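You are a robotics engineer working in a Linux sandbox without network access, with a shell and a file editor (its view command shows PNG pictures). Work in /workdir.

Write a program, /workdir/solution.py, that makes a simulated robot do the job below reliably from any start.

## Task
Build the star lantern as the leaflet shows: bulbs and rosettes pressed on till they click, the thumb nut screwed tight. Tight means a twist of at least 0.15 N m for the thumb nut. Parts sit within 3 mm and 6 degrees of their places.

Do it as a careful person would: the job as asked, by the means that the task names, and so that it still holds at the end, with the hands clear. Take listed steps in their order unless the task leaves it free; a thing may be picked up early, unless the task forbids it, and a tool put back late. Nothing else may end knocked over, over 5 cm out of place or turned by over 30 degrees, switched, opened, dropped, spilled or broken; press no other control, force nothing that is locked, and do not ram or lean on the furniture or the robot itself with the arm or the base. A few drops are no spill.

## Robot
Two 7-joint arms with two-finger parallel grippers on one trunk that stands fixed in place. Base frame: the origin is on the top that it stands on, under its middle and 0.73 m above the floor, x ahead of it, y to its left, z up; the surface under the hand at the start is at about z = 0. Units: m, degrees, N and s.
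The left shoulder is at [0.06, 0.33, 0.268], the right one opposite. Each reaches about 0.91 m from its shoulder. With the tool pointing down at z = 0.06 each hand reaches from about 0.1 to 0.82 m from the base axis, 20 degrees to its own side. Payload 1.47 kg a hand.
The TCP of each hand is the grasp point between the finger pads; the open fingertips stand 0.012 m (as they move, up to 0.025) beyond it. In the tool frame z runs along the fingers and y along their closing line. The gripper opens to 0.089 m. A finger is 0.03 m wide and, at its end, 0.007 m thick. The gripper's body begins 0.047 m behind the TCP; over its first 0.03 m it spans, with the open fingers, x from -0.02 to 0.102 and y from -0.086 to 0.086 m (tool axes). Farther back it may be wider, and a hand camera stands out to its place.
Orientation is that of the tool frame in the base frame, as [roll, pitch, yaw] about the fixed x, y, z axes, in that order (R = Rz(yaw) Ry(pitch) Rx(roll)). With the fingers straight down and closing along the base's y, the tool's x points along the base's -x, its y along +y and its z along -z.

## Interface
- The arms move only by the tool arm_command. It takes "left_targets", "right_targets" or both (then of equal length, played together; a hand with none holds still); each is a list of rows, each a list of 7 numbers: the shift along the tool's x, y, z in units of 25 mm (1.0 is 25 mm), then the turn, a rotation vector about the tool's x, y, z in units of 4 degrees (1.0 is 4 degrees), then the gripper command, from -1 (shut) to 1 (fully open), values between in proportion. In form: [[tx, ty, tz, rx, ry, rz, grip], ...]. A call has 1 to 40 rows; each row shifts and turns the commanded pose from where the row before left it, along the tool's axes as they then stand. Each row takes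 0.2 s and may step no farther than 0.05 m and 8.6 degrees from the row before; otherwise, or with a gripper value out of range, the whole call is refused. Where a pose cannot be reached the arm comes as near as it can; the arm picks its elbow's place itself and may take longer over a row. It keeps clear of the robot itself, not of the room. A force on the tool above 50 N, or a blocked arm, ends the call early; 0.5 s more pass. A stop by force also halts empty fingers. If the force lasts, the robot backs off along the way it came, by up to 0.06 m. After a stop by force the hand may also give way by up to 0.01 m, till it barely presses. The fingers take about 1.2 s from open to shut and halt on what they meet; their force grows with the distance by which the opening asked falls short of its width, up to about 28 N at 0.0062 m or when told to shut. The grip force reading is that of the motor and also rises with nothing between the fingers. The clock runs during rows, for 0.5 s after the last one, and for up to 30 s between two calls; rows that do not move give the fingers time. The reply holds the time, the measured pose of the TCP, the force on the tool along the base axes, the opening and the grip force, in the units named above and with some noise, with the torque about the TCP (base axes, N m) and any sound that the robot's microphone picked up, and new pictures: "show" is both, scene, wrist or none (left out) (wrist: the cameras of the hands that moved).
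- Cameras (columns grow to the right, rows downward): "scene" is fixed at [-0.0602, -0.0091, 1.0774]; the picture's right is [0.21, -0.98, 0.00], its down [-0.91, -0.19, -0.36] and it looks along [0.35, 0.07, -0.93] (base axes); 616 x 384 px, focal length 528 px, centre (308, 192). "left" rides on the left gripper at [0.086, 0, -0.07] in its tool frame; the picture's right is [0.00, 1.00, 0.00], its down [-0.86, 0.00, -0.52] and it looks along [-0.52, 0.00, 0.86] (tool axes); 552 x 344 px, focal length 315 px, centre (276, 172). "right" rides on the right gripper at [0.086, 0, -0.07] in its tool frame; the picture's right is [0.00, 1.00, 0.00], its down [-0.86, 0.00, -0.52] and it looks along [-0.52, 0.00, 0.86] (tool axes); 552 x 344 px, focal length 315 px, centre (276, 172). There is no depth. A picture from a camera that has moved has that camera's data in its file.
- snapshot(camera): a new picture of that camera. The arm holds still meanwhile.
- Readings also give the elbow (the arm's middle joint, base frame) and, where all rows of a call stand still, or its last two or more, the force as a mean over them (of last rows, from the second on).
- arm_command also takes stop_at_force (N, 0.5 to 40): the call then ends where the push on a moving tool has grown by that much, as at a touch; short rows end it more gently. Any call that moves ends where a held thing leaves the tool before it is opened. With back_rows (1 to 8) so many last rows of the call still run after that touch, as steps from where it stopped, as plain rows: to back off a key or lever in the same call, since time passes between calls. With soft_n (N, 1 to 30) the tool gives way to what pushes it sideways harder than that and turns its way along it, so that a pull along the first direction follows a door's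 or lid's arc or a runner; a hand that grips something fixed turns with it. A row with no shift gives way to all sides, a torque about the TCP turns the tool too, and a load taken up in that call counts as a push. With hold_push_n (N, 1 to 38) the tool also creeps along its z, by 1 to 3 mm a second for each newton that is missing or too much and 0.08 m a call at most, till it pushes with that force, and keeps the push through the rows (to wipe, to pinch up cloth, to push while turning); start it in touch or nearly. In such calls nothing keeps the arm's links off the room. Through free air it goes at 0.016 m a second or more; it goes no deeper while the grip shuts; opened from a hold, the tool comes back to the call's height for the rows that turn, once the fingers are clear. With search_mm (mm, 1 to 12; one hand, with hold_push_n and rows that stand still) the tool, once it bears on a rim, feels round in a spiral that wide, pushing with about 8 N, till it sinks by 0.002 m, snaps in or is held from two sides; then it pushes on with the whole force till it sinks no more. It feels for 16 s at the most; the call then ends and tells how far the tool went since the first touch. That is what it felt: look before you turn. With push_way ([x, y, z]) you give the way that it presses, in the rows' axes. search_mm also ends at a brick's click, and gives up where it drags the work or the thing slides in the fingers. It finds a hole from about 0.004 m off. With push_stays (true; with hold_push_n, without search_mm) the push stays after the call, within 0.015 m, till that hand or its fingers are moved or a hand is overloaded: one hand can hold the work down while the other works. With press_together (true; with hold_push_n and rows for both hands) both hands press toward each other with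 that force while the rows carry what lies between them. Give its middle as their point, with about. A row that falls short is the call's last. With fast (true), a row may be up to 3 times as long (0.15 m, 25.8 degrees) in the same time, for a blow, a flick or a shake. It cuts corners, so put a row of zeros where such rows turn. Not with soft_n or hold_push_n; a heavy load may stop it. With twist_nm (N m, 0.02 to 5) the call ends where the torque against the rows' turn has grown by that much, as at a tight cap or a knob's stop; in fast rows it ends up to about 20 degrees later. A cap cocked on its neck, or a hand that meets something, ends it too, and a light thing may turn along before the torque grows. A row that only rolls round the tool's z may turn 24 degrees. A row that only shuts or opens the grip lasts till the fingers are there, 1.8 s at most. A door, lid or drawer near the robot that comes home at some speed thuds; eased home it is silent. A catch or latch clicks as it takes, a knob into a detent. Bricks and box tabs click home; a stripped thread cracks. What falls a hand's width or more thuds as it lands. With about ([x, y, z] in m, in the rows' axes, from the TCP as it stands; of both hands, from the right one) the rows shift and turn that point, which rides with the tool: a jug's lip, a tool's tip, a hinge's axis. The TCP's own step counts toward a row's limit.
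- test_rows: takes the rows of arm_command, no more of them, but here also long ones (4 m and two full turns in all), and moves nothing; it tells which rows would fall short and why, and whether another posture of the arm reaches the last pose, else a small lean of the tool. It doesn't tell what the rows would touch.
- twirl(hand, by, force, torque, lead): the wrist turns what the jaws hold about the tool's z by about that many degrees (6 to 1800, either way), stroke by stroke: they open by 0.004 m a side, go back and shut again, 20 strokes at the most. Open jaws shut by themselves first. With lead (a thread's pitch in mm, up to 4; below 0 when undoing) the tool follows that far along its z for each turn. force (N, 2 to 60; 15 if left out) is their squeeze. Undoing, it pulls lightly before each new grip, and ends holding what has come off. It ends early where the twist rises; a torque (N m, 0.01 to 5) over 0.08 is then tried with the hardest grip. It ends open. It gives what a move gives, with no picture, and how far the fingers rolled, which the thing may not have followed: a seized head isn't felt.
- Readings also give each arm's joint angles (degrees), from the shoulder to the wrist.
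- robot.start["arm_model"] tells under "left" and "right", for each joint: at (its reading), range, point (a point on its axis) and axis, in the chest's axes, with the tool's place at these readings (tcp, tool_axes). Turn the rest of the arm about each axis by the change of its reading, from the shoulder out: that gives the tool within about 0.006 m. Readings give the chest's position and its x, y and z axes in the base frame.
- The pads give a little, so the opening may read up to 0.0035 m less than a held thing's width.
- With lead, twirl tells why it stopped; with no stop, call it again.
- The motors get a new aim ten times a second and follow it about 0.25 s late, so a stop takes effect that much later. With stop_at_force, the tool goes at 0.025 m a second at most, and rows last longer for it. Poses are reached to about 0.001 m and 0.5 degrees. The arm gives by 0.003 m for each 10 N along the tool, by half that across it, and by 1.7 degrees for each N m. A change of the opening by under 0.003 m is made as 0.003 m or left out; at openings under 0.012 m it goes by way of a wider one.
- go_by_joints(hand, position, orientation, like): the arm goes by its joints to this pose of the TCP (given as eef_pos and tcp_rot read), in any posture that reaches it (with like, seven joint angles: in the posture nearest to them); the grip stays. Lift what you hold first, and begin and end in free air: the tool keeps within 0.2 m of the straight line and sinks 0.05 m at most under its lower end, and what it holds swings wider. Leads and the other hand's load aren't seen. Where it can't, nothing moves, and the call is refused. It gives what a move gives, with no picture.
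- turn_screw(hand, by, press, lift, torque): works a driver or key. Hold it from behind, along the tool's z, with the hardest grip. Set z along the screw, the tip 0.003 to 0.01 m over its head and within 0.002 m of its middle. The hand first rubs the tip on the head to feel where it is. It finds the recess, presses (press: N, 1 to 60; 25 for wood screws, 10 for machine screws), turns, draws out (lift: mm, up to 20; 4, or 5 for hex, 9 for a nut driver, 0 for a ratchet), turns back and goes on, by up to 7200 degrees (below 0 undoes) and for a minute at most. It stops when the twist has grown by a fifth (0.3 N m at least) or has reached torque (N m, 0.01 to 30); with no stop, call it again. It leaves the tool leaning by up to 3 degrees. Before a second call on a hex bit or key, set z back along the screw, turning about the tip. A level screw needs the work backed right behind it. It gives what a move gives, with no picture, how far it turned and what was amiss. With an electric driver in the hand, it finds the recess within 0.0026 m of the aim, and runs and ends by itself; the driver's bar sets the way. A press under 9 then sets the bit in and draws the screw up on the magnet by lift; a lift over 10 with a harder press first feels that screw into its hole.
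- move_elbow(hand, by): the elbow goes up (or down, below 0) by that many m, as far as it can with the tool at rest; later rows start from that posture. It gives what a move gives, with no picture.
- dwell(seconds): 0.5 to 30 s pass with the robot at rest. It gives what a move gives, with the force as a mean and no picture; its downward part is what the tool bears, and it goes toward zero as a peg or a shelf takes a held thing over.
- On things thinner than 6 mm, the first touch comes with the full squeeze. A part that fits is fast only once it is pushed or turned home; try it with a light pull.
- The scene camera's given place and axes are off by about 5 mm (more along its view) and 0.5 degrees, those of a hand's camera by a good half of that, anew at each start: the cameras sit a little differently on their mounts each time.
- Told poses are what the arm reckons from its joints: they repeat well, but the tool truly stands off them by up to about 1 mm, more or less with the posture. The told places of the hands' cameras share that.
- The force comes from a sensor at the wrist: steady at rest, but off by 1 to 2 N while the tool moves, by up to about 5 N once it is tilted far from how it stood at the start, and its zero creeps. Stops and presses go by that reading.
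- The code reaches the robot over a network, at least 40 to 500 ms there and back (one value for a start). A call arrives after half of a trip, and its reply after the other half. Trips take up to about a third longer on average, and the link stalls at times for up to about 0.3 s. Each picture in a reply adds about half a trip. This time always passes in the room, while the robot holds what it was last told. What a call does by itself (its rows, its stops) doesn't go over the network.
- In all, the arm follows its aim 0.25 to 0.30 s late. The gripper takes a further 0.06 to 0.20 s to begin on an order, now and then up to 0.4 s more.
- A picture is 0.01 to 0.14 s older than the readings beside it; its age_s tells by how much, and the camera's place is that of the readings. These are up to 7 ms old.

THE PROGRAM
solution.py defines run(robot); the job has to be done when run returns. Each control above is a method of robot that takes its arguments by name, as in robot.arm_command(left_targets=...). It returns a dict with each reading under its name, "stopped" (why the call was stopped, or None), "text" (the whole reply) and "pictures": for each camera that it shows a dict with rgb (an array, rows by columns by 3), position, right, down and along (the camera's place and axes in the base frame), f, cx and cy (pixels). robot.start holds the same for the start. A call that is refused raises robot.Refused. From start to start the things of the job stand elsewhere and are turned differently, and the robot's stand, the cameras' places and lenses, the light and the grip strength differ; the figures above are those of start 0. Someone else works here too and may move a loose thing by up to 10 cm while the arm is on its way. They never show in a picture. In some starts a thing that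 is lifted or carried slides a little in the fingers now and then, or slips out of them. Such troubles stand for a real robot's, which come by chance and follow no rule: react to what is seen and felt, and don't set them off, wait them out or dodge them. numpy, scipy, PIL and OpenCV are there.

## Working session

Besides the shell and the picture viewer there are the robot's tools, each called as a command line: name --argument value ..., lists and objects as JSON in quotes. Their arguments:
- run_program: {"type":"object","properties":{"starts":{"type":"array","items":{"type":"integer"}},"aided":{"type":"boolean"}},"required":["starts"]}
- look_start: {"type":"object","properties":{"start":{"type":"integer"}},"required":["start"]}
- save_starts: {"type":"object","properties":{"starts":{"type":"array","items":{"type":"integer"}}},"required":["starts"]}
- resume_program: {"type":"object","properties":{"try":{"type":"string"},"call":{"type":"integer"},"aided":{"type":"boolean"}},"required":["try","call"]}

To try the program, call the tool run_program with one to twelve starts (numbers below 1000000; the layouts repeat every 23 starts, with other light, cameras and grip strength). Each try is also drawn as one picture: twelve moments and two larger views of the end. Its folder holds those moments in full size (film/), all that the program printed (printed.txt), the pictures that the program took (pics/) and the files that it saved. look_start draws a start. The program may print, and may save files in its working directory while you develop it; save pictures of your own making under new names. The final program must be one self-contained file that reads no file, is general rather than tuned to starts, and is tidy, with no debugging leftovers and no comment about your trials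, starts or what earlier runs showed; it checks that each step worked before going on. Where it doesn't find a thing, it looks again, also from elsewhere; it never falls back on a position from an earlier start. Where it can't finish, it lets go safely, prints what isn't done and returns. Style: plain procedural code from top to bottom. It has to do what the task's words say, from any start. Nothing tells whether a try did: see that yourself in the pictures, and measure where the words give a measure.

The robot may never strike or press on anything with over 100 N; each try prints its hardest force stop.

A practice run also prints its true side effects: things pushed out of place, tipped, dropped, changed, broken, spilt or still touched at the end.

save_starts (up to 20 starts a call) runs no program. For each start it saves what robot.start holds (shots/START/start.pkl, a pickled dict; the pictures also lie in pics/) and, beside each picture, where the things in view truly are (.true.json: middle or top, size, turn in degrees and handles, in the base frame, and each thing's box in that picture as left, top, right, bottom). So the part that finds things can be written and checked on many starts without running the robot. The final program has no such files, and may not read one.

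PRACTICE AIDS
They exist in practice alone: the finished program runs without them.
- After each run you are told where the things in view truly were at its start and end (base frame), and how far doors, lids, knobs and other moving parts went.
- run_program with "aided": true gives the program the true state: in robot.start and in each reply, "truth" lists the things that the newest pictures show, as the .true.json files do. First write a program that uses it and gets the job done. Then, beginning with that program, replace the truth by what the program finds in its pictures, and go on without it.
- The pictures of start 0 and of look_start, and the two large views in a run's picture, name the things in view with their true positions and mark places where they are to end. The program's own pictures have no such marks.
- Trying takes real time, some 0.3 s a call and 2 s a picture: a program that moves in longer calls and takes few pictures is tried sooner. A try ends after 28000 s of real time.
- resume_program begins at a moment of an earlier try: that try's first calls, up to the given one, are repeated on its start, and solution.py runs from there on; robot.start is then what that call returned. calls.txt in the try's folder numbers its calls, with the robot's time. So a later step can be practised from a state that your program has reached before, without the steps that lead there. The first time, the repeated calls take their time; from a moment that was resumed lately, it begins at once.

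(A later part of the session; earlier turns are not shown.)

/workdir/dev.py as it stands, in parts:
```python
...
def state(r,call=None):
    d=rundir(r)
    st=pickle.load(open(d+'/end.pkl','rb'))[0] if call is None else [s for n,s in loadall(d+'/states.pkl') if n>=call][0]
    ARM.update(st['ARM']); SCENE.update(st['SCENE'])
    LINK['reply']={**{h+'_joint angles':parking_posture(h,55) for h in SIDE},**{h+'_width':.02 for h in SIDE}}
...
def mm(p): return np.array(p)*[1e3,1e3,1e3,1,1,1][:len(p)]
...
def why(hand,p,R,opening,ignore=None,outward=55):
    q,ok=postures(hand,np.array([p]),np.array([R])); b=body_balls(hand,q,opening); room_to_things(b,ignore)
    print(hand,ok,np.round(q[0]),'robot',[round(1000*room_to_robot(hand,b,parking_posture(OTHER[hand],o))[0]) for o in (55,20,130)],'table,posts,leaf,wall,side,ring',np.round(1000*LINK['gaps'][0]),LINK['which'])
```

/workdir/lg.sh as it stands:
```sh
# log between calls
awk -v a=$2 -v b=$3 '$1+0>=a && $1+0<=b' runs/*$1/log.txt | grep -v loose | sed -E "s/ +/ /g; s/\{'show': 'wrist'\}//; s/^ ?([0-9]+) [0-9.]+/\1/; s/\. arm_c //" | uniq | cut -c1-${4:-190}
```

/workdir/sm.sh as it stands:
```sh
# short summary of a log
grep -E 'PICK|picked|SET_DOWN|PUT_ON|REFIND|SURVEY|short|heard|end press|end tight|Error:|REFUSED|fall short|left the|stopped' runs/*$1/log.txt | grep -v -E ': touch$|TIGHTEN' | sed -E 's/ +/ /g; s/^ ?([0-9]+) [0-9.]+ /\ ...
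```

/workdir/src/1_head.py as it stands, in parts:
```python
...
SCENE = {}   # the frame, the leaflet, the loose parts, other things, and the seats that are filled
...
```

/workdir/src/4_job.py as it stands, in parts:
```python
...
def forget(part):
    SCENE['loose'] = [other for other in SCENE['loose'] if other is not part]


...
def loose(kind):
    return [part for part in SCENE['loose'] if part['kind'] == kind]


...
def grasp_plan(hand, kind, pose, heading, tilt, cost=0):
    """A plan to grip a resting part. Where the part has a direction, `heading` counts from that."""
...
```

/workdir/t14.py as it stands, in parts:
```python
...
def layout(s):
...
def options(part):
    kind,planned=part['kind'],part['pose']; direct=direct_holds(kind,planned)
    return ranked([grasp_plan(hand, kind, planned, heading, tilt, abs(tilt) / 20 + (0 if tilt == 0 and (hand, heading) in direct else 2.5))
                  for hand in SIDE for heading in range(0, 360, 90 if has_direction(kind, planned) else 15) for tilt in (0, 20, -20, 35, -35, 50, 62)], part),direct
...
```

View /workdir/v/a.png

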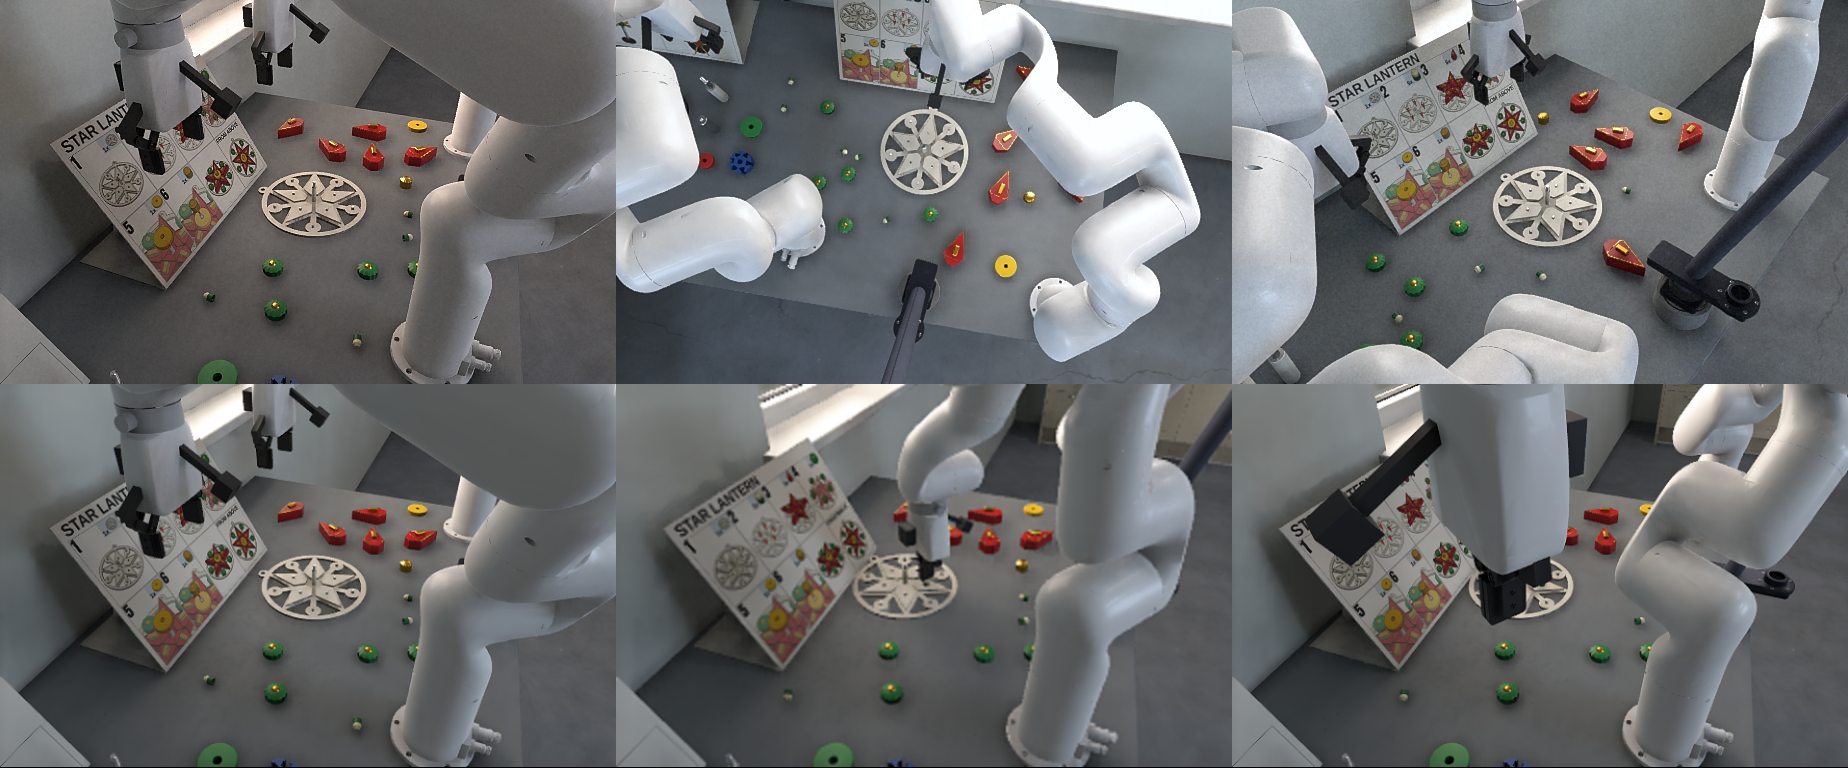

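```bash
cd /workdir && grep -h 'leaflet' runs/020*/log.txt runs/017_start3/log.txt | sed -E 's/ +/ /g' | cut -c1-110; cat > t23.py <<'E'
from t14 import *
state('020_start4')
part=loose('thumb nut')[0]; print(mm(part['pose']))
for p in loose('star point'): forget(p)
print([(p['hand'][0],p['heading'],p['tilt'],round(float(p['cost']),1)) for p in options(part)[0][:8]])
for hd,t in ((0,0),(180,0),(270,0),(270,-20),(240,-20),(60,35)): why('right',*grasp_plan('right','thumb nut',part['pose'],hd,t)['poses'][-1],.037,part)
layout(8); part=max(loose('star point'),key=lambda p:p['pose'][0]); print(mm(SCENE['leaflet']))
for hd,t in ((180,0),(180,-20),(180,-35),(0,20),(0,35),(90,-20),(270,20)): why('right',*grasp_plan('right','star point',part['pose'],hd,t)['poses'][-1],.021,part)
E
python3 t23.py
```

```text
 61 82.5 frame [341.4 96. -0.3 5.3 0. 0. ] leaflet [490.3 130.8 0. 6.8 0. 0. ] [array([ 0.6, -0. , 1. , 0.1, 0
 61 105.7 frame [352.1 72.3 -0.1 356.1 0. 0. ] leaflet [516.2 75.7 0. -3.8 0. 0. ] [array([-1.9, -1.8, 5. , 0.
 62 91.6 frame [377.2 -12.8 -0. 1.1 0. 0. ] leaflet [532. 19.5 0. 3. 0. 0. ] [array([ 2.3, 1.4, 3. , -0. , 0.1
 62 84.1 frame [339.2 -33.5 0.8 359.2 0. 0. ] leaflet [503.6 15.3 0. -0.8 0. 0. ] [array([ 2.9, -1.3, -1.7, 0.
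 62 90.1 frame [364.9 -15.7 0.4 3.3 0. 0. ] leaflet [519.9 1.9 0. 4.5 0. 0. ] [array([-1.7, -2.8, 5.8, 0.1, -0
 61 85.4 frame [358.7 38.4 0. 1.2 0. 0. ] leaflet [509.8 158.2 0. 0. 0. 0. ] [array([-0.6, -2.1, 1.4, -0.1, 0.
 62 87.7 frame [291.6 -5.1 0.8 271.7 0. 0. ] leaflet [498.2 42.8 0. 3. 0. 0. ] [array([ 0.3, -1.6, 0.5, -0.2, 
[ 529.3 -248.     0.     0.     0.     0. ]
[('r', 255, 0, 0.8), ('r', 240, 0, 0.8), ('r', 270, 0, 1.1), ('r', 225, 0, 1.1), ('r', 285, 0, 1.6), ('r', 105, 0, 1.7), ('r', 210, 0, 2.6), ('r', 270, -20, 3.8)]
right [ True] [ 10.  20.  -0. 127.   0.  33.  10.] robot [175, 175, 175] table,posts,leaf,wall,side,ring [ 43. 226. -14.  22. 165. 149.] [27]
right [ True] [   2.   20.    8.  127.   -5.   33. -166.] robot [177, 177, 177] table,posts,leaf,wall,side,ring [ 43. 202. -14.  86. 162. 149.] [26]
right [ True] [ 10.  20.  -0. 127.   0.  33. 100.] robot [175, 175, 175] table,posts,leaf,wall,side,ring [ 43. 204.   7.  68. 165. 171.] [21]
right [ True] [  2.  20.   2. 127.  34.  36.  66.] robot [177, 177, 177] table,posts,leaf,wall,side,ring [ 37. 187.  18.  68. 164. 183.] [39]
right [ True] [  4.  17.   4. 135.  44.  21.  88.] robot [177, 177, 177] table,posts,leaf,wall,side,ring [ 37. 151.  10.  83. 164. 163.] [38]
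right [ True] [  -1.   17.    4.  135.   77.   28. -128.] robot [179, 179, 179] table,posts,leaf,wall,side,ring [ 40. 189.   7.  92. 139. 171.] [19]
[490.7  94.4   0.    4.    0.    0. ]
right [ True] [ 19.  35.  -0.  99.   0.  46. 127.] robot [174, 174, 174] table,posts,leaf,wall,side,ring [ 64. 113. -21.  -2. 127. 202.] [20]
right [ True] [ 12.  30.   3. 110.  29.  33.  99.] robot [175, 175, 175] table,posts,leaf,wall,side,ring [ 59. 110.  -3.   6. 110. 207.] [38]
right [ True] [  7.  29.   5. 113.  58.  33.  70.] robot [176, 176, 176] table,posts,leaf,wall,side,ring [ 31. 105.  -2.  13.  74. 212.] [38]
right [ True] [ 12.  30.   3. 110.  29.  33. -81.] robot [175, 175, 175] table,posts,leaf,wall,side,ring [ 65. 110. -38.   6. 110. 207.] [19]
right [ True] [   7.   29.    5.  113.   58.   33. -110.] robot [176, 176, 176] table,posts,leaf,wall,side,ring [ 61. 105. -27.  13.  74. 212.] [19]
right [ True] [  24.   28.   -4.  115.  -27.   24. -118.] robot [175, 175, 175] table,posts,leaf,wall,side,ring [ 59.  61. -45.  27. 135. 136.] [20]
right [ True] [ 24.  28.  -4. 115. -27.  24.  62.] robot [175, 175, 175] table,posts,leaf,wall,side,ring [ 65. 121. -45. -26. 135. 201.] [21]
```

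run_program --starts '[1,6,7,8,10,11,12,13,14,15,16,17]'

```text
start 1: the program ran to its end; ended at 790 s after 548 calls; force stops 0; side effects: none; picture: runs/022_start1/film.png
truly, at the start (base frame, m): lantern frame middle [0.272, 0.054, 0.029], turned 176.0 degrees; star point middle [0.285, -0.182, 0.019], turned -167.0 degrees; star point middle [0.267, -0.282, 0.019], turned 18.0 degrees; star point middle [0.384, -0.414, 0.019], turned 16.0 degrees; star point middle [0.394, -0.173, 0.019], turned 82.0 degrees; star point middle [0.559, -0.329, 0.019], turned -152.0 degrees; centre disc middle [0.227, -0.408, 0.006], turned -76.0 degrees; plug-in bulb middle [0.235, 0.303, 0.007], turned 176.0 degrees; rosette middle [0.306, 0.299, 0.009], turned 98.0 degrees; plug-in bulb middle [0.338, 0.357, 0.007], turned 131.0 degrees; rosette middle [0.09, 0.23, 0.009], turned 75.0 degrees; plug-in bulb middle [0.419, 0.3, 0.007], turned 76.0 degrees; rosette middle [0.448, 0.173, 0.009], turned 41.0 degrees; plug-in bulb middle [0.478, 0.413, 0.007], turned 174.0 degrees; rosette middle [0.59, 0.286, 0.009], turned 123.0 degrees; rosette middle [0.485, 0.347, 0.009], turned 44.0 degrees
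truly, at the end (base frame, m): lantern frame middle [0.273, 0.052, 0.029], turned 175.0 degrees; star point middle [0.285, -0.182, 0.019], turned -167.0 degrees; star point middle [0.267, -0.282, 0.019], turned 18.0 degrees; star point middle [0.384, -0.414, 0.019], turned 16.0 degrees; star point middle [0.394, -0.173, 0.019], turned 82.0 degrees; star point middle [0.559, -0.329, 0.019], turned -152.0 degrees; centre disc middle [0.227, -0.408, 0.006], turned -76.0 degrees; plug-in bulb middle [0.318, 0.042, 0.02], turned 111.0 degrees; rosette middle [0.306, 0.299, 0.009], turned 98.0 degrees; plug-in bulb middle [0.305, 0.097, 0.02], turned -148.0 degrees; rosette middle [0.09, 0.23, 0.009], turned 75.0 degrees; plug-in bulb middle [0.419, 0.3, 0.007], turned 76.0 degrees; rosette middle [0.448, 0.173, 0.009], turned 41.0 degrees; plug-in bulb middle [0.27, 0.013, 0.02], turned -145.0 degrees; rosette middle [0.59, 0.286, 0.009], turned 123.0 degrees; plug-in bulb middle [0.227, 0.05, 0.02], turned 43.0 degrees
RuntimeError: a bulb will not go on
filled 4 cpu 69

start 6: the program ran to its end; ended at 1813 s after 1201 calls; force stops 0; side effects: none; picture: runs/022_start6/film.png
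truly, at the start (base frame, m): lantern frame middle [0.356, 0.003, 0.029], turned -91.0 degrees; star point middle [0.257, -0.187, 0.019], turned -178.0 degrees; star point middle [0.371, -0.451, 0.019], turned -12.0 degrees; star point middle [0.181, -0.387, 0.019], turned -143.0 degrees; star point middle [0.419, -0.219, 0.019], turned -124.0 degrees; star point middle [0.594, -0.292, 0.019], turned -75.0 degrees; centre disc middle [0.306, -0.286, 0.006], turned -91.0 degrees; plug-in bulb middle [0.211, 0.098, 0.007], turned -95.0 degrees; rosette middle [0.426, 0.155, 0.009], turned -109.0 degrees; rosette middle [0.196, 0.147, 0.009], turned 6.0 degrees; plug-in bulb middle [0.538, 0.292, 0.007], turned -11.0 degrees; rosette middle [0.409, 0.31, 0.009], turned 55.0 degrees; plug-in bulb middle [0.286, 0.18, 0.007], turned 92.0 degrees; rosette middle [0.57, 0.342, 0.009], turned -169.0 degrees; plug-in bulb middle [0.155, 0.082, 0.007], turned -7.0 degrees; rosette middle [0.3, 0.385, 0.009], turned -92.0 degrees
truly, at the end (base frame, m): lantern frame middle [0.337, 0.013, 0.029], turned -96.0 degrees; star point middle [0.276, -0.016, 0.025], turned -150.0 degrees; star point middle [0.389, 0.008, 0.025], turned -6.0 degrees; star point middle [0.285, 0.054, 0.025], turned 138.0 degrees; star point middle [0.314, -0.134, 0.018], turned -144.0 degrees; star point middle [0.341, -0.045, 0.025], turned -78.0 degrees; centre disc middle [0.306, -0.286, 0.006], turned -91.0 degrees; rosette middle [0.426, 0.155, 0.009], turned -109.0 degrees; rosette middle [0.196, 0.147, 0.009], turned 6.0 degrees; rosette middle [0.409, 0.31, 0.009], turned 55.0 degrees; rosette middle [0.57, 0.342, 0.009], turned -169.0 degrees; plug-in bulb middle [0.348, 0.058, 0.02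], turned -127.0 degrees; rosette middle [0.3, 0.385, 0.009], turned -92.0 degrees; thumb nut middle [0.109, -0.114, 0.012], turned -149.0 degrees; lantern leaflet middle [0.604, 0.02, 0.133], turned -91.0 degrees; collar middle [0.242, 0.545, 0.007], turned -91.0 degrees
RuntimeError: a star point will not go on
filled 9 cpu 96

start 7: the program ran to its end; ended at 1089 s after 527 calls; force stops 0; side effects: none; picture: runs/022_start7/film.png
truly, at the start (base frame, m): lantern frame middle [0.31, -0.084, 0.029], turned 168.0 degrees; star point middle [0.478, -0.37, 0.019], turned -4.0 degrees; star point middle [0.449, -0.283, 0.019], turned -164.0 degrees; star point middle [0.2, -0.435, 0.019], turned -35.0 degrees; star point middle [0.218, -0.304, 0.019], turned 104.0 degrees; star point middle [0.045, -0.131, 0.019], turned 134.0 degrees; centre disc middle [0.328, -0.387, 0.006], turned 163.0 degrees; plug-in bulb middle [0.475, 0.325, 0.007], turned 16.0 degrees; plug-in bulb middle [0.292, 0.129, 0.007], turned 133.0 degrees; rosette middle [0.393, 0.245, 0.009], turned -179.0 degrees; plug-in bulb middle [0.521, 0.286, 0.007], turned -15.0 degrees; rosette middle [0.109, 0.209, 0.009], turned -37.0 degrees; plug-in bulb middle [0.348, 0.358, 0.007], turned -153.0 degrees; rosette middle [0.315, 0.244, 0.009], turned -95.0 degrees; thumb nut middle [0.558, -0.302, 0.012], turned -51.0 degrees; lantern leaflet middle [0.565, 0.016, 0.133], turned -88.0 degrees
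truly, at the end (base frame, m): lantern frame middle [0.318, -0.083, 0.029], turned 168.0 degrees; star point middle [0.478, -0.37, 0.019], turned -4.0 degrees; star point middle [0.371, -0.104, 0.025], turned -30.0 degrees; star point middle [0.364, -0.035, 0.025], turned 42.0 degrees; star point middle [0.261, -0.08, 0.025], turned -174.0 degrees; star point middle [0.295, -0.019, 0.025], turned 114.0 degrees; centre disc middle [0.328, -0.387, 0.006], turned 163.0 degrees; rosette middle [0.147, 0.104, 0.009], turned -109.0 degrees; rosette middle [0.393, 0.245, 0.009], turned -179.0 degrees; plug-in bulb middle [0.31, -0.121, 0.02], turned 126.0 degrees; rosette middle [0.109, 0.209, 0.009], turned -37.0 degrees; rosette middle [0.315, 0.244, 0.009], turned -95.0 degrees; thumb nut middle [0.558, -0.302, 0.012], turned -51.0 degrees; lantern leaflet middle [0.565, 0.016, 0.133], turned -88.0 degrees
RuntimeError: a star point will not go on
filled 9 cpu 64

start 8: the program ran to its end; ended at 1254 s after 770 calls; force stops 0; side effects: none; picture: runs/022_start8/film.png
truly, at the start (base frame, m): lantern frame middle [0.356, 0.085, 0.029], turned -86.0 degrees; star point middle [0.619, -0.136, 0.019], turned 72.0 degrees; star point middle [0.127, -0.061, 0.019], turned -7.0 degrees; star point middle [0.357, -0.306, 0.019], turned -139.0 degrees; star point middle [0.307, -0.131, 0.019], turned -9.0 degrees; star point middle [0.437, -0.118, 0.019], turned -40.0 degrees; centre disc middle [0.116, -0.191, 0.006], turned 71.0 degrees; plug-in bulb middle [0.29, 0.287, 0.007], turned -116.0 degrees; rosette middle [0.105, 0.225, 0.009], turned 33.0 degrees; plug-in bulb middle [0.36, 0.477, 0.007], turned -170.0 degrees; rosette middle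 [0.191, 0.025, 0.009], turned 109.0 degrees; plug-in bulb middle [0.437, 0.483, 0.007], turned -165.0 degrees; rosette middle [0.394, 0.366, 0.009], turned -39.0 degrees; plug-in bulb middle [0.285, 0.246, 0.007], turned 119.0 degrees; rosette middle [0.236, 0.258, 0.009], turned 16.0 degrees; plug-in bulb middle [0.146, 0.129, 0.007], turned 136.0 degrees
truly, at the end (base frame, m): lantern frame middle [0.349, 0.088, 0.029], turned -93.0 degrees; star point middle [0.293, 0.126, 0.025], turned 141.0 degrees; star point middle [0.362, 0.145, 0.025], turned 69.0 degrees; star point middle [0.291, 0.056, 0.025], turned -147.0 degrees; star point middle [0.4, 0.085, 0.025], turned -3.0 degrees; star point middle [0.356, 0.03, 0.025], turned -75.0 degrees; centre disc middle [0.34, 0.088, 0.039], turned 106.0 degrees; rosette middle [0.414, 0.136, 0.015], turned 142.0 degrees; rosette middle [0.252, 0.093, 0.015], turned -179.0 degrees; rosette middle [0.308, 0.006, 0.015], turned -45.0 degrees; rosette middle [0.317, 0.173, 0.015], turned -73.0 degrees; rosette middle [0.408, 0.033, 0.015], turned 163.0 degrees; thumb nut middle [0.34, 0.088, 0.057], turned 124.0 degrees; lower pole middle [0.257, 0.636, 0.042], turned -84.0 degrees; slotted hub middle [0.188, 0.532, 0.011], turned -84.0 degrees; upper pole middle [0.347, 0.645, 0.063], turned -84.0 degrees
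filled 17 cpu 70

start 10: the program ran to its end; ended at 1524 s after 783 calls; force stops 0; side effects: none; picture: runs/022_start10/film.png
truly, at the start (base frame, m): lantern frame middle [0.367, 0.02, 0.029], turned -91.0 degrees; star point middle [0.273, -0.336, 0.019], turned -43.0 degrees; star point middle [0.129, -0.082, 0.019], turned -110.0 degrees; star point middle [0.365, -0.401, 0.019], turned 86.0 degrees; star point middle [0.322, -0.177, 0.019], turned 106.0 degrees; star point middle [0.471, -0.398, 0.019], turned -161.0 degrees; centre disc middle [0.068, -0.236, 0.006], turned -161.0 degrees; plug-in bulb middle [0.113, 0.055, 0.007], turned 136.0 degrees; rosette middle [0.18, 0.172, 0.009], turned -86.0 degrees; plug-in bulb middle [0.439, 0.165, 0.007], turned -97.0 degrees; rosette middle [0.087, 0.171, 0.009], turned -162.0 degrees; plug-in bulb middle [0.242, 0.412, 0.007], turned -24.0 degrees; plug-in bulb middle [0.485, 0.18, 0.007], turned 103.0 degrees; rosette middle [0.34, 0.404, 0.009], turned 133.0 degrees; plug-in bulb middle [0.211, 0.047, 0.007], turned -175.0 degrees; rosette middle [0.495, 0.318, 0.009], turned -130.0 degrees
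truly, at the end (base frame, m): lantern frame middle [0.349, 0.029, 0.029], turned -101.0 degrees; star point middle [0.286, 0.006, 0.025], turned -154.0 degrees; star point middle [0.4, 0.02, 0.025], turned -10.0 degrees; star point middle [0.369, 0.083, 0.025], turned 61.0 degrees; star point middle [0.3, 0.075, 0.025], turned 133.0 degrees; star point middle [0.348, -0.029, 0.025], turned -82.0 degrees; centre disc middle [0.341, 0.031, 0.04], turned 100.0 degrees; rosette middle [0.401, -0.033, 0.015], turned -118.0 degrees; rosette middle [0.329, 0.118, 0.015], turned 146.0 degrees; rosette middle [0.42, 0.069, 0.015], turned -7.0 degrees; rosette middle [0.299, -0.046, 0.015], turned 46.0 degrees; rosette middle [0.254, 0.047, 0.015], turned 115.0 degrees; thumb nut middle [0.341, 0.031, 0.057], turned -6.0 degrees; lower pole middle [0.36, 0.576, 0.042], turned -92.0 degrees; slotted hub middle [0.277, 0.484, 0.011], turned -92.0 degrees; upper pole middle [0.45, 0.572, 0.063], turned -92.0 degrees
filled 17 cpu 74

start 11: the program ran to its end; ended at 1101 s after 706 calls; force stops 0; side effects: none; picture: runs/022_start11/film.png
truly, at the start (base frame, m): lantern frame middle [0.399, 0.018, 0.029], turned -90.0 degrees; star point middle [0.188, 0.1, 0.019], turned 91.0 degrees; star point middle [0.246, -0.285, 0.019], turned 92.0 degrees; star point middle [0.401, -0.208, 0.019], turned -180.0 degrees; star point middle [0.561, -0.295, 0.019], turned -52.0 degrees; star point middle [0.138, -0.062, 0.019], turned -79.0 degrees; centre disc middle [0.406, -0.332, 0.006], turned -49.0 degrees; plug-in bulb middle [0.382, 0.283, 0.007], turned -118.0 degrees; rosette middle [0.149, 0.201, 0.009], turned 147.0 degrees; plug-in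 bulb middle [0.347, 0.172, 0.007], turned -38.0 degrees; rosette middle [0.584, 0.304, 0.009], turned 138.0 degrees; plug-in bulb middle [0.381, 0.233, 0.007], turned -124.0 degrees; rosette middle [0.49, 0.288, 0.009], turned 48.0 degrees; plug-in bulb middle [0.46, 0.387, 0.007], turned 91.0 degrees; rosette middle [0.333, 0.374, 0.009], turned 0.0 degrees; plug-in bulb middle [0.265, 0.176, 0.007], turned -130.0 degrees
truly, at the end (base frame, m): lantern frame middle [0.394, 0.014, 0.029], turned -96.0 degrees; star point middle [0.444, 0.008, 0.025], turned -6.0 degrees; star point middle [0.41, 0.07, 0.025], turned 66.0 degrees; star point middle [0.334, -0.015, 0.025], turned -150.0 degrees; star point middle [0.398, -0.044, 0.025], turned -78.0 degrees; star point middle [0.341, 0.055, 0.025], turned 138.0 degrees; centre disc middle [0.386, 0.015, 0.039], turned -23.0 degrees; rosette middle [0.451, -0.044, 0.015], turned 150.0 degrees; rosette middle [0.367, 0.101, 0.015], turned 135.0 degrees; rosette middle [0.349, -0.066, 0.015], turned 9.0 degrees; rosette middle [0.462, 0.059, 0.015], turned 0.0 degrees; rosette middle [0.298, 0.024, 0.015], turned -22.0 degrees; thumb nut middle [0.385, 0.015, 0.057], turned 3.0 degrees; lower pole middle [0.353, 0.556, 0.042], turned -90.0 degrees; collar middle [0.263, 0.556, 0.007], turned -90.0 degrees; slotted hub middle [0.272, 0.461, 0.011], turned -90.0 degrees
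filled 17 cpu 60

start 12: the program ran to its end; ended at 1532 s after 821 calls; force stops 0; side effects: none; picture: runs/022_start12/film.png
truly, at the start (base frame, m): lantern frame middle [0.36, 0.073, 0.029], turned -94.0 degrees; star point middle [0.151, -0.167, 0.019], turned -86.0 degrees; star point middle [0.124, 0.093, 0.019], turned -3.0 degrees; star point middle [0.287, -0.276, 0.019], turned -154.0 degrees; star point middle [0.333, -0.136, 0.019], turned 1.0 degrees; star point middle [0.422, -0.278, 0.019], turned 67.0 degrees; centre disc middle [0.161, -0.36, 0.006], turned 145.0 degrees; plug-in bulb middle [0.568, 0.4, 0.007], turned 9.0 degrees; rosette middle [0.381, 0.405, 0.009], turned 95.0 degrees; plug-in bulb middle [0.312, 0.399, 0.007], turned 42.0 degrees; rosette middle [0.411, 0.297, 0.009], turned -135.0 degrees; plug-in bulb middle [0.19, 0.162, 0.007], turned -6.0 degrees; rosette middle [0.236, 0.302, 0.009], turned -155.0 degrees; plug-in bulb middle [0.107, 0.183, 0.007], turned -17.0 degrees; rosette middle [0.39, 0.229, 0.009], turned -178.0 degrees; plug-in bulb middle [0.291, 0.258, 0.007], turned -111.0 degrees
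truly, at the end (base frame, m): lantern frame middle [0.384, 0.08, 0.029], turned -118.0 degrees; star point middle [0.151, -0.167, 0.019], turned -86.0 degrees; star point middle [0.124, 0.093, 0.019], turned -3.0 degrees; star point middle [0.287, -0.276, 0.019], turned -154.0 degrees; star point middle [0.333, -0.136, 0.019], turned 1.0 degrees; plug-in bulb middle [0.419, 0.062, 0.02], turned 138.0 degrees; rosette middle [0.381, 0.405, 0.009], turned 95.0 degrees; plug-in bulb middle [0.355, 0.128, 0.02], turned 176.0 degrees; rosette middle [0.411, 0.297, 0.009], turned -135.0 degrees; plug-in bulb middle [0.436, -0.114, 0.009], turned 100.0 degrees; rosette middle [0.236, 0.302, 0.009], turned -155.0 degrees; plug-in bulb middle [0.434, -0.096, 0.009], turned 120.0 degrees; rosette middle [0.39, 0.229, 0.009], turned -178.0 degrees; plug-in bulb middle [0.374, 0.289, 0.007], turned 76.0 degrees; rosette middle [0.483, 0.253, 0.009], turned -98.0 degrees; thumb nut middle [0.218, -0.071, 0.012], turned 71.0 degrees
RuntimeError: a bulb will not go on
filled 2 cpu 113

start 13: the program ran to its end; ended at 1350 s after 726 calls; force stops 2, the hardest at 62 N; side effects: none; picture: runs/022_start13/film.png
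truly, at the start (base frame, m): lantern frame middle [0.355, -0.006, 0.029], turned -85.0 degrees; star point middle [0.637, -0.257, 0.019], turned -118.0 degrees; star point middle [0.32, -0.465, 0.019], turned 166.0 degrees; star point middle [0.464, -0.356, 0.019], turned 128.0 degrees; star point middle [0.434, -0.195, 0.019], turned -22.0 degrees; star point middle [0.331, -0.371, 0.019], turned -7.0 degrees; centre disc middle [0.166, -0.376, 0.006], turned -153.0 degrees; plug-in bulb middle [0.261, 0.192, 0.007], turned -36.0 degrees; plug-in bulb middle [0.236, -0.176, 0.007], turned -61.0 degrees; rosette middle [0.351, 0.229, 0.009], turned -144.0 degrees; plug-in bulb middle [0.274, 0.33, 0.007], turned -5.0 degrees; plug-in bulb middle [0.297, 0.143, 0.007], turned -106.0 degrees; rosette middle [0.183, 0.044, 0.009], turned 13.0 degrees; plug-in bulb middle [0.428, 0.267, 0.007], turned 175.0 degrees; rosette middle [0.429, 0.184, 0.009], turned -88.0 degrees; thumb nut middle [0.168, -0.111, 0.012], turned 133.0 degrees
truly, at the end (base frame, m): lantern frame middle [0.356, -0.002, 0.029], turned -85.0 degrees; star point middle [0.295, 0.029, 0.025], turned 149.0 degrees; star point middle [0.371, -0.059, 0.025], turned -67.0 degrees; star point middle [0.301, -0.043, 0.025], turned -139.0 degrees; star point middle [0.408, 0.002, 0.025], turned 5.0 degrees; star point middle [0.361, 0.056, 0.025], turned 77.0 degrees; centre disc middle [0.347, -0.003, 0.039], turned 0.0 degrees; rosette middle [0.327, -0.089, 0.015], turned 48.0 degrees; rosette middle [0.414, 0.055, 0.015], turned -178.0 degrees; rosette middle [0.26, -0.01, 0.015], turned 174.0 degrees; rosette middle [0.313, 0.078, 0.015], turned 36.0 degrees; rosette middle [0.423, -0.049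, 0.015], turned -164.0 degrees; thumb nut middle [0.347, -0.003, 0.057], turned 161.0 degrees; hub cover middle [0.315, 0.422, 0.004], turned -84.0 degrees
filled 17 cpu 66

start 14: the program ran to its end; ended at 1233 s after 762 calls; force stops 0; side effects: none; picture: runs/022_start14/film.png
truly, at the start (base frame, m): lantern frame middle [0.358, -0.074, 0.029], turned -96.0 degrees; star point middle [0.028, -0.209, 0.019], turned 127.0 degrees; star point middle [0.314, -0.452, 0.019], turned -125.0 degrees; star point middle [0.224, -0.468, 0.019], turned 84.0 degrees; star point middle [0.457, -0.536, 0.019], turned -113.0 degrees; star point middle [0.297, -0.297, 0.019], turned 150.0 degrees; plug-in bulb middle [0.503, 0.195, 0.007], turned -132.0 degrees; rosette middle [0.269, 0.096, 0.009], turned 129.0 degrees; plug-in bulb middle [0.202, -0.048, 0.007], turned -133.0 degrees; rosette middle [0.179, 0.209, 0.009], turned -50.0 degrees; plug-in bulb middle [0.477, 0.159, 0.007], turned 73.0 degrees; rosette middle [0.361, 0.145, 0.009], turned 39.0 degrees; plug-in bulb middle [0.163, 0.053, 0.007], turned 6.0 degrees; rosette middle [0.412, 0.262, 0.009], turned -144.0 degrees; plug-in bulb middle [0.184, -0.156, 0.007], turned -55.0 degrees; rosette middle [0.293, 0.163, 0.009], turned -63.0 degrees
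truly, at the end (base frame, m): lantern frame middle [0.369, -0.067, 0.029], turned -96.0 degrees; star point middle [0.42, -0.073, 0.025], turned -6.0 degrees; star point middle [0.372, -0.124, 0.025], turned -78.0 degrees; star point middle [0.385, -0.011, 0.025], turned 66.0 degrees; star point middle [0.316, -0.025, 0.025], turned 137.0 degrees; star point middle [0.309, -0.095, 0.025], turned -150.0 degrees; centre disc middle [0.361, -0.066, 0.039], turned -22.0 degrees; rosette middle [0.437, -0.022, 0.015], turned 128.0 degrees; rosette middle [0.324, -0.146, 0.015], turned -104.0 degrees; rosette middle [0.273, -0.057, 0.015], turned 17.0 degrees; rosette middle [0.342, 0.02, 0.015], turned 47.0 degrees; rosette middle [0.425, -0.125, 0.015], turned -135.0 degrees; thumb nut middle [0.36, -0.066, 0.057], turned -70.0 degrees; lower pole middle [0.377, 0.461, 0.042], turned -96.0 degrees; collar middle [0.288, 0.47, 0.007], turned -96.0 degrees; slotted hub middle [0.288, 0.374, 0.011], turned -96.0 degrees
filled 17 cpu 66

start 15: the program ran to its end; ended at 407 s after 261 calls; force stops 0; side effects: star bulb0 is still touched; picture: runs/022_start15/film.png
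truly, at the start (base frame, m): lantern frame middle [0.388, 0.003, 0.029], turned -97.0 degrees; star point middle [0.337, -0.406, 0.019], turned -88.0 degrees; star point middle [0.522, -0.33, 0.019], turned 31.0 degrees; star point middle [0.238, -0.3, 0.019], turned -159.0 degrees; star point middle [0.355, -0.185, 0.019], turned 18.0 degrees; star point middle [0.227, -0.168, 0.019], turned -78.0 degrees; centre disc middle [0.107, -0.222, 0.006], turned -171.0 degrees; plug-in bulb middle [0.28, 0.193, 0.007], turned 137.0 degrees; rosette middle [0.354, 0.166, 0.009], turned 171.0 degrees; plug-in bulb middle [0.483, 0.32, 0.007], turned -92.0 degrees; rosette middle [0.431, 0.232, 0.009], turned -10.0 degrees; plug-in bulb middle [0.295, 0.238, 0.007], turned 61.0 degrees; rosette middle [0.143, 0.245, 0.009], turned -160.0 degrees; plug-in bulb middle [0.515, 0.27, 0.007], turned -100.0 degrees; rosette middle [0.532, 0.348, 0.009], turned -1.0 degrees; plug-in bulb middle [0.195, 0.348, 0.007], turned 115.0 degrees
truly, at the end (base frame, m): lantern frame middle [0.42, 0.346, 0.042], turned -101.0 degrees; star point middle [0.337, -0.406, 0.019], turned -88.0 degrees; star point middle [0.522, -0.33, 0.019], turned 31.0 degrees; star point middle [0.238, -0.3, 0.019], turned -159.0 degrees; star point middle [0.355, -0.185, 0.019], turned 18.0 degrees; star point middle [0.227, -0.168, 0.019], turned -78.0 degrees; centre disc middle [0.107, -0.222, 0.006], turned -171.0 degrees; plug-in bulb middle [0.419, 0.3, 0.12], turned -68.0 degrees; rosette middle [0.354, 0.166, 0.009], turned 171.0 degrees; rosette middle [0.444, 0.233, 0.009], turned -10.0 degrees; plug-in bulb middle [0.295, 0.238, 0.007], turned 61.0 degrees; rosette middle [0.143, 0.245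, 0.009], turned -160.0 degrees; plug-in bulb middle [0.301, -0.057, 0.007], turned -137.0 degrees; rosette middle [0.561, 0.344, 0.009], turned 15.0 degrees; plug-in bulb middle [0.195, 0.348, 0.007], turned 115.0 degrees; rosette middle [0.5, 0.199, 0.009], turned 99.0 degrees
KeyError: 'too many refinds'
filled 0 cpu 39

start 16: the program ran to its end; ended at 677 s after 515 calls; force stops 1, the hardest at 50 N; side effects: none; picture: runs/022_start16/film.png
truly, at the start (base frame, m): lantern frame middle [0.386, 0.025, 0.029], turned -85.0 degrees; star point middle [0.199, -0.161, 0.019], turned -157.0 degrees; star point middle [0.412, -0.294, 0.019], turned -73.0 degrees; star point middle [0.675, -0.266, 0.019], turned 9.0 degrees; star point middle [0.371, -0.172, 0.019], turned -155.0 degrees; centre disc middle [0.45, -0.403, 0.006], turned -110.0 degrees; plug-in bulb middle [0.413, 0.194, 0.007], turned 138.0 degrees; rosette middle [0.305, 0.359, 0.009], turned -141.0 degrees; plug-in bulb middle [0.349, 0.418, 0.007], turned -171.0 degrees; rosette middle [0.15, 0.275, 0.009], turned 35.0 degrees; plug-in bulb middle [0.151, -0.044, 0.007], turned 100.0 degrees; rosette middle [0.21, 0.172, 0.009], turned 97.0 degrees; plug-in bulb middle [0.48, 0.207, 0.007], turned 28.0 degrees; rosette middle [0.405, 0.311, 0.009], turned 76.0 degrees; plug-in bulb middle [0.324, 0.173, 0.007], turned 148.0 degrees; rosette middle [0.516, 0.382, 0.009], turned 111.0 degrees
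truly, at the end (base frame, m): lantern frame middle [0.401, 0.03, 0.029], turned -102.0 degrees; star point middle [0.199, -0.161, 0.019], turned -157.0 degrees; star point middle [0.412, -0.294, 0.019], turned -73.0 degrees; star point middle [0.675, -0.266, 0.019], turned 9.0 degrees; star point middle [0.371, -0.172, 0.019], turned -155.0 degrees; star point middle [0.179, -0.314, 0.019], turned -175.0 degrees; centre disc middle [0.45, -0.403, 0.006], turned -110.0 degrees; plug-in bulb middle [0.439, 0.022, 0.02], turned -29.0 degrees; rosette middle [0.305, 0.359, 0.009], turned -141.0 degrees; plug-in bulb middle [0.349, 0.418, 0.007], turned -171.0 degrees; rosette middle [0.15, 0.275, 0.009], turned 35.0 degrees; plug-in bulb middle [0.151, -0.044, 0.007], turned 100.0 degrees; rosette middle [0.21, 0.172, 0.009], turned 97.0 degrees; plug-in bulb middle [0.397, -0.016, 0.02], turned 113.0 degrees; rosette middle [0.405, 0.311, 0.009], turned 76.0 degrees; plug-in bulb middle [0.36, 0.068, 0.02], turned -57.0 degrees
RuntimeError: a bulb will not go on
filled 3 cpu 69

start 17: the program ran to its end; ended at 494 s after 306 calls; force stops 0; side effects: none; picture: runs/022_start17/film.png
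truly, at the start (base frame, m): lantern frame middle [0.362, 0.028, 0.029], turned -89.0 degrees; star point middle [0.169, 0.041, 0.019], turned -72.0 degrees; star point middle [0.405, -0.168, 0.019], turned -132.0 degrees; star point middle [0.29, -0.267, 0.019], turned 23.0 degrees; star point middle [0.183, -0.226, 0.019], turned -75.0 degrees; star point middle [0.283, -0.393, 0.019], turned 19.0 degrees; centre disc middle [0.53, -0.34, 0.006], turned -98.0 degrees; plug-in bulb middle [0.392, 0.226, 0.007], turned 24.0 degrees; rosette middle [0.349, 0.378, 0.009], turned -166.0 degrees; rosette middle [0.053, 0.201, 0.009], turned 133.0 degrees; plug-in bulb middle [0.187, 0.124, 0.007], turned -11.0 degrees; rosette middle [0.395, 0.292, 0.009], turned 8.0 degrees; plug-in bulb middle [0.552, 0.347, 0.007], turned 41.0 degrees; rosette middle [0.418, 0.378, 0.009], turned -161.0 degrees; plug-in bulb middle [0.178, 0.231, 0.007], turned -29.0 degrees; rosette middle [0.289, 0.26, 0.009], turned -30.0 degrees
truly, at the end (base frame, m): lantern frame middle [0.359, 0.025, 0.029], turned -90.0 degrees; star point middle [0.169, 0.041, 0.019], turned -72.0 degrees; star point middle [0.29, -0.267, 0.019], turned 23.0 degrees; star point middle [0.183, -0.226, 0.019], turned -75.0 degrees; centre disc middle [0.53, -0.34, 0.006], turned -98.0 degrees; plug-in bulb middle [0.311, 0.053, 0.02], turned -18.0 degrees; rosette middle [0.349, 0.378, 0.009], turned -166.0 degrees; plug-in bulb middle [0.11, 0.279, 0.007], turned -169.0 degrees; rosette middle [0.053, 0.201, 0.009], turned 133.0 degrees; plug-in bulb middle [0.398, 0.025, 0.02], turned -10.0 degrees; rosette middle [0.395, 0.292, 0.009], turned 8.0 degrees; plug-in bulb middle [0.552, 0.347, 0.007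], turned 41.0 degrees; rosette middle [0.418, 0.378, 0.009], turned -161.0 degrees; plug-in bulb middle [0.365, 0.071, 0.02], turned 19.0 degrees; rosette middle [0.289, 0.26, 0.009], turned -30.0 degrees; thumb nut middle [0.515, -0.268, 0.012], turned -61.0 degrees
RuntimeError: a bulb will not go on
filled 3 cpu 53
```

```bash
cd /workdir; for s in 1 16 17 15; do echo "== $s"; bash sm.sh 022_start$s 900; done
```

```text
== 1
SURVEY 0 | 61 bul(487,412) l dn | 78 bul(435,-10) l on s1.2 snap27 | 114 bul(416,291) FAIL | 122 bul(344,350) l dn | 138 bul(435,-10) l on s1.1 snap28 | 174 bul(243,304) l dn | 190 bul(375,230) l dn 200 REFUSED go_by_joints left [ 53. 30. 1. 108. 49. 94. -147.] it found no way there; nothing moved 200 REFUSED go_by_joints left [ 51. 16. 2. 126. 65. 71. -140.] it found no way there; nothing moved | 207 bul(420,-55) l on s5.0 s1.2 snap34 | 246 bul(189,394) l dn | 262 bul(375,230) l dn | 279 bul(210,-130) l on s1.0 snap21 | 314 bul(416,292) FAIL | 322 bul(416,292) FAIL | 330 bul(416,292) FAIL | 338 bul(417,292) FAIL | 346 bul(417,292) FAIL | 354 bul(416,292) FAIL | 362 bul(417,292) FAIL | 370 bul(416,292) FAIL | 378 bul(415,292) FAIL | 386 bul(416,292) FAIL | 394 bul(417,292) FAIL | 402 bul(416,292) FAIL | 410 bul(416,292) FAIL | 418 bul(416,292) FAIL | 426 bul(416,292) FAIL | 434 bul(416,2

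== 16
SURVEY 0 | 62 bul(470,204) l dn | 78 bul(480,-205) l dn | 95 bul(480,-205) l on s1.8 113 stopped in row 1 (left hand): the force on the tool passed its limit at 50 N (the readings are from after the stop); the commanded pose  REFIND snap | stops so far: 1, the hardest at 50 N32 | 143 bul(356,420) FAIL | 147 bul(420,188) r dn | 166 bul(315,260) r on s1.6 snap | stops so far: 1, the hardest at 50 N24 | 205 bul(153,-54) FAIL | 213 bul(331,167) r dn | 230 bul(315,230) r on s1.9 snap | stops so far: 1, the hardest at 50 N22 | 267 bul(151,-53) FAIL | 275 bul(151,-53) FAIL | 283 bul(151,-53) FAIL | 291 bul(151,-53) FAIL | 299 bul(151,-53) FAIL | 307 bul(152,-54) FAIL | 315 bul(151,-53) FAIL | 323 bul(151,-53) FAIL | 331 bul(152,-53) FAIL | 339 bul(151,-53) FAIL | 347 bul(151,-53) FAIL | 355 bul(151,-54) FAIL | 363 bul(151,-53) FAIL | 371 bul(152,-54) FAIL | 379 bul(151,-53) FAIL | 387 bul(151,-

== 17
SURVEY 0 | 61 bul(381,223) l dn | 77 bul(225,-115) l on s1.3 snap32 | 115 bul(177,125) r dn | 133 bul(240,185) r on s5.8 s1.4 snap21 | 173 bul(169,234) FAIL | 182 bul(544,337) FAIL | 182 bul(120,252) unreach SLIP@209 FAIL | 212 bul(151,188) r dn | 229 bul(360,215) r on s1.6 snap27 | 265 bul(544,337) FAIL | 265 bul(121,254) unreach FAIL | 297 bul(169,236) FAIL | 306 bul(544,337) FAIL | 306 bul(544,337) FAIL | 306 bul(544,337) FAIL | 306 bul(544,337) FAIL | 306 bul(544,337) FAIL | 306 bul(544,337) FAIL | 306 bul(544,337) FAIL | 306 bul(544,337) FAIL | 306 bul(544,337) FAIL | 306 bul(544,337) FAIL | 306 bul(544,337) FAIL | 306 bul(544,337) FAIL | 306 bul(544,337) FAIL | 306 bul(544,337) FAIL | 306 bul(544,337) FAIL | 306 bul(544,337) FAIL | 306 bul(544,337) FAIL | 306 bul(544,337) FAIL | 306 bul(544,337) FAIL | 306 bul(544,337) FAIL | 306 bul(544,337) FAIL | 306 bul(544,337) FAIL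 | 306 bul(

== 15
SURVEY 0 | 61 bul(517,279) l dn | 78 bul(405,-295) l on s6.1 s-2.6 dn SLIP@109 | 109 bul(484,327) FAIL | 117 bul(292,233) FAIL | 126 bul(289,188) r dn | 143 bul(255,155) r on REFIND dn | 169 bul(420,-55) l on REFIND dn | 219 bul(435,65) l on REFIND KeyError: 'too many refinds' 
```

```bash
cd /workdir && bash lg.sh 022_start1 314 322 | tail -n +4| head -18; bash lg.sh 022_start16 267 275 | grep -E 'fit|view|w [0-9]' | head -12; echo; bash lg.sh 022_start15 86 109 230 | grep -v ranked; echo; bash lg.sh 022_start16 110 117 | grep -v -E 'view|ranked'
```

```text
314 PICK bulb [416.2 292.6 7. 72. 90. 0. ]
314 ranked 336 -> 153 [('l', 0.34, 0, 0)]
315 l [228.9 48.1 139. ] F [0.1, 0.4, -0.2] w 24.8 
316 . go_by l [424. 316.7 140.1] F [0.5, 0.1, 0.1] w 24.8 [ -1 -12 1 145 6 48 68] 
318 l [424. 316.6 140. ] F [0.5, 0.1, -0.1] w 24.8  
318 view 57 left
318 ranked 72 -> 55 [('l', 0.06, None, None)]
319 l [424.1 316.5 140. ] F [0.6, 0.4, -0.2] w 14.1 
320 . go_by l [379.8 229.8 265.4] F [0.2, 0.7, -0.1] w 14.1 [ 31 -28 2 140 -25 72 102] 
322 l [379.7 230. 265.3] F [0.4, 0.6, -0.4] w 14.1  
322 view 58 left
322 picked None FAILED
322 PICK bulb [416.9 292.1 7. 72. 90. 0. ]
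322 ranked 336 -> 153 [('l', 0.06, 0, 0)]
267 r [362.2 71.2 138.6] F [0.3, 0.2, -0.4] w 0.0 stops so far: 1, the hardest at 50 N
268 r [362.2 71.3 138.2] F [0.2, 0.2, -0.3] w 24.8 stops so far: 1, the hardest at 50 N
269 . go_by r [147.9 -28.1 140.1] F [0.3, 0.1, -0.4] w 24.8 [ 74 -20 1 152 -2 52 -20] stops so far: 1, the hardest at 50 N
271 r [148.3 -27.8 140.2] F [0.5, 0.3, -0.3] w 24.8  stops so far: 1, the hardest at 50 N
271 view 50 right
272 r [148.3 -27.8 140.2] F [0.5, 0.4, -0.4] w 14.0 stops so far: 1, the hardest at 50 N
273 . go_by r [ 187.4 -116.1 265.1] F [-0.1, 0.5, -0.3] w 14.0 [ 39 -55 -2 156 24 76 -87] stops so far: 1, the hardest at 50 N
275 r [ 187.4 -116.1 265. ] F [0.2, 0.2, -0.4] w 14.0  stops so far: 1, the hardest at 50 N
275 view 51 right

86 l [ 407.2 -293.1 27.3] F [-0.1, 0.2, 0.8] w 14.1 
87 l [ 407.8 -292.2 54.5] F [0.2, 0.1, 0.5] w 14.1 
88 l [ 407.7 -292.8 139.3] F [0.3, 0.5, 0.3] w 14.1 
88 picked left [-0. 0. 27.4]
88 PUT_ON left
89 . go_by l [425.9 -2. 140.1] F [0.4, 0.3, 0.4] w 14.1 [ 44 10 -2 119 0 50 -119] 
91 l [425.9 -1.9 139.8] F [0.3, 0.4, 0.3] w 14.1  
91 view 23 left
91 fit bulb [23] [425.9 -2. 112.4 62.7 0.1 -0.1] moved [-0.1 -0.1 0. -0. 0. 0. ] share 0.59
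91 fit frame [23] [378.4 4.9 -0.5 352.2 0. 0. ] moved [-0.4 0.5 -0. -0.1 0. 0. ] share 1.00
92 l [425.5 -1.4 51.2] F [0.3, 0.0, 0.4] w 14.1 
93 l [425.8 -1.5 51.7] F [0.3, 0.1, 0.2] w 14.1  
93 view 24 left
93 fit bulb [24] [424.3 -0.5 24.3 62.7 0.1 -0. ] moved [-1.5 1.1 0. -0. 0. 0. ] share 0.30
93 fit frame [24] [378.2 4.7 -0.7 352.1 0. 0. ] moved [-0.2 -0.2 -0.2 -0. 0. 0. ] share 1.00
94 l [426.1 -1.6 47.3] F [0.1, 0.3, 0.4] w 14.1 
94 short 9.6 [0.4 0.1]
95 l [425.8 -1.9 43.8] F [-0.1, 0.1, 0.7] w 14.1 {'stop_at_force': 3} stopped in row 6 (left hand): touch
95 short 6.1 [ 0.1 -0.2]
96 l [427.8 -2. 35. ] F [-3.6, 0.4, 9.5] w 6.1 {'hold_push_n': 9, 'search_mm': 3} the left tool went since the first touch: [0.0018, 0.0004, -0.0051]
97 l [428.3 -1.9 35.1] F [-0.5, -2.1, 2.5] w 6.1 
97 short -2.6 [2.4 0.2]
98 l [427.8 -1. 139.8] F [0.4, 0.4, -1.2] w 6.1 
98 SET_DOWN left
99 . go_by l [195.7 -40.5 140.6] F [0.6, 0.3, -1.4] w 6.1 [ 69 -7 1 140 0 47 -110] 
101 l [195.2 -44.6 52.3] F [-5.4, 6.6, 27.9] w 6.1 
102 l [194.7 -40.5 139.6] F [0.3, 0.2, -1.4] w 6.1 
102 SET_DOWN left
103 . go_by l [ 132.2 -127.4 151.3] F [19.8, -20.2, 4.4] w 6.1 (array([ 72, 2, 10, 128, -1, 47, -97]), 'LIKE', array([ 82., 3., 0., 129., 0., 48., -98.])) 
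104 . go_by l [ 130.4 -125.5 149.6] F [17.9, -17.5, 3.6] w 6.1 (array([ 72, 3, 10, 128, -1, 47, -67]), 'LIKE', array([ 82., 3., 0., 129., 0., 48., -68.])) 
105 . go_by l [ 129.6 -124.5 148.3] F [17.0, -15.3, 2.6] w 6.1 (array([ 72, 3, 10, 128, -2, 47, -37]), 'LIKE', array([ 82., 3., -0., 129., 0., 48., -38.])) 
106 . go_by l [404.6 335.6 139.6] F [0.5, 0.1, -1.3] w 6.1 [ 0 -17 -1 150 0 47 -90] 
108 l [410.3 334.8 50.5] F [-2.4, -1.6, 24.2] w 6.1 
109 l [404.7 334.4 140. ] F [0.5, 0.1, 0.4] w 0.0 stopped in row 7 (left hand): the held thing left the tool; the commanded pose is now the measured one
109 end set_down None
109 end put_on None
109 PICK bulb [484.7 327.8 7. 264. 90. 0. ]

110 l [396.3 -19.2 52.1] F [0.0, 0.2, -0.1] w 13.6  
110 fit bulb [26] [396.2 -19.5 24. 8.6 0.1 0. ] moved [-0.1 0.1 0. -0.1 0. 0. ] share 0.59
110 fit frame [26] [377.6 24.6 -0.3 5.3 0. 0. ] moved [ 0. 0.3 -0.2 0. 0. 0. ] share 1.00
111 l [396.7 -19.4 48.1] F [-0.1, 0.1, -0.4] w 13.6 
111 short 9.3 [ 0.1 -0.3]
112 l [396.7 -19.4 40.6] F [-0.1, 0.2, 0.6] w 13.6 {'stop_at_force': 3} stopped in row 11 (left hand): touch
112 short 1.8 [ 0.1 -0.3]
113 l [398.7 -17.8 41.4] F [-0.3, 0.2, -0.1] w 13.6 stops so far: 1, the hardest at 50 N | stopped in row 1 (left hand): the force on the tool passed its limit at 50 N (the readings are from
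114 l [398. -17.6 37.6] F [1.3, -0.5, 0.2] w 13.6 stops so far: 1, the hardest at 50 N
115 l [397.3 -17.1 35.9] F [1.6, -0.7, 4.0] w 13.6 stops so far: 1, the hardest at 50 N
116 l [397.2 -17. 35.9] F [-0.1, -0.4, 12.1] w 13.6 stops so far: 1, the hardest at 50 N
117 l [397.2 -17. 35.8] F [-0.8, 0.6, 17.5] w 13.6 stops so far: 1, the hardest at 50 N
```

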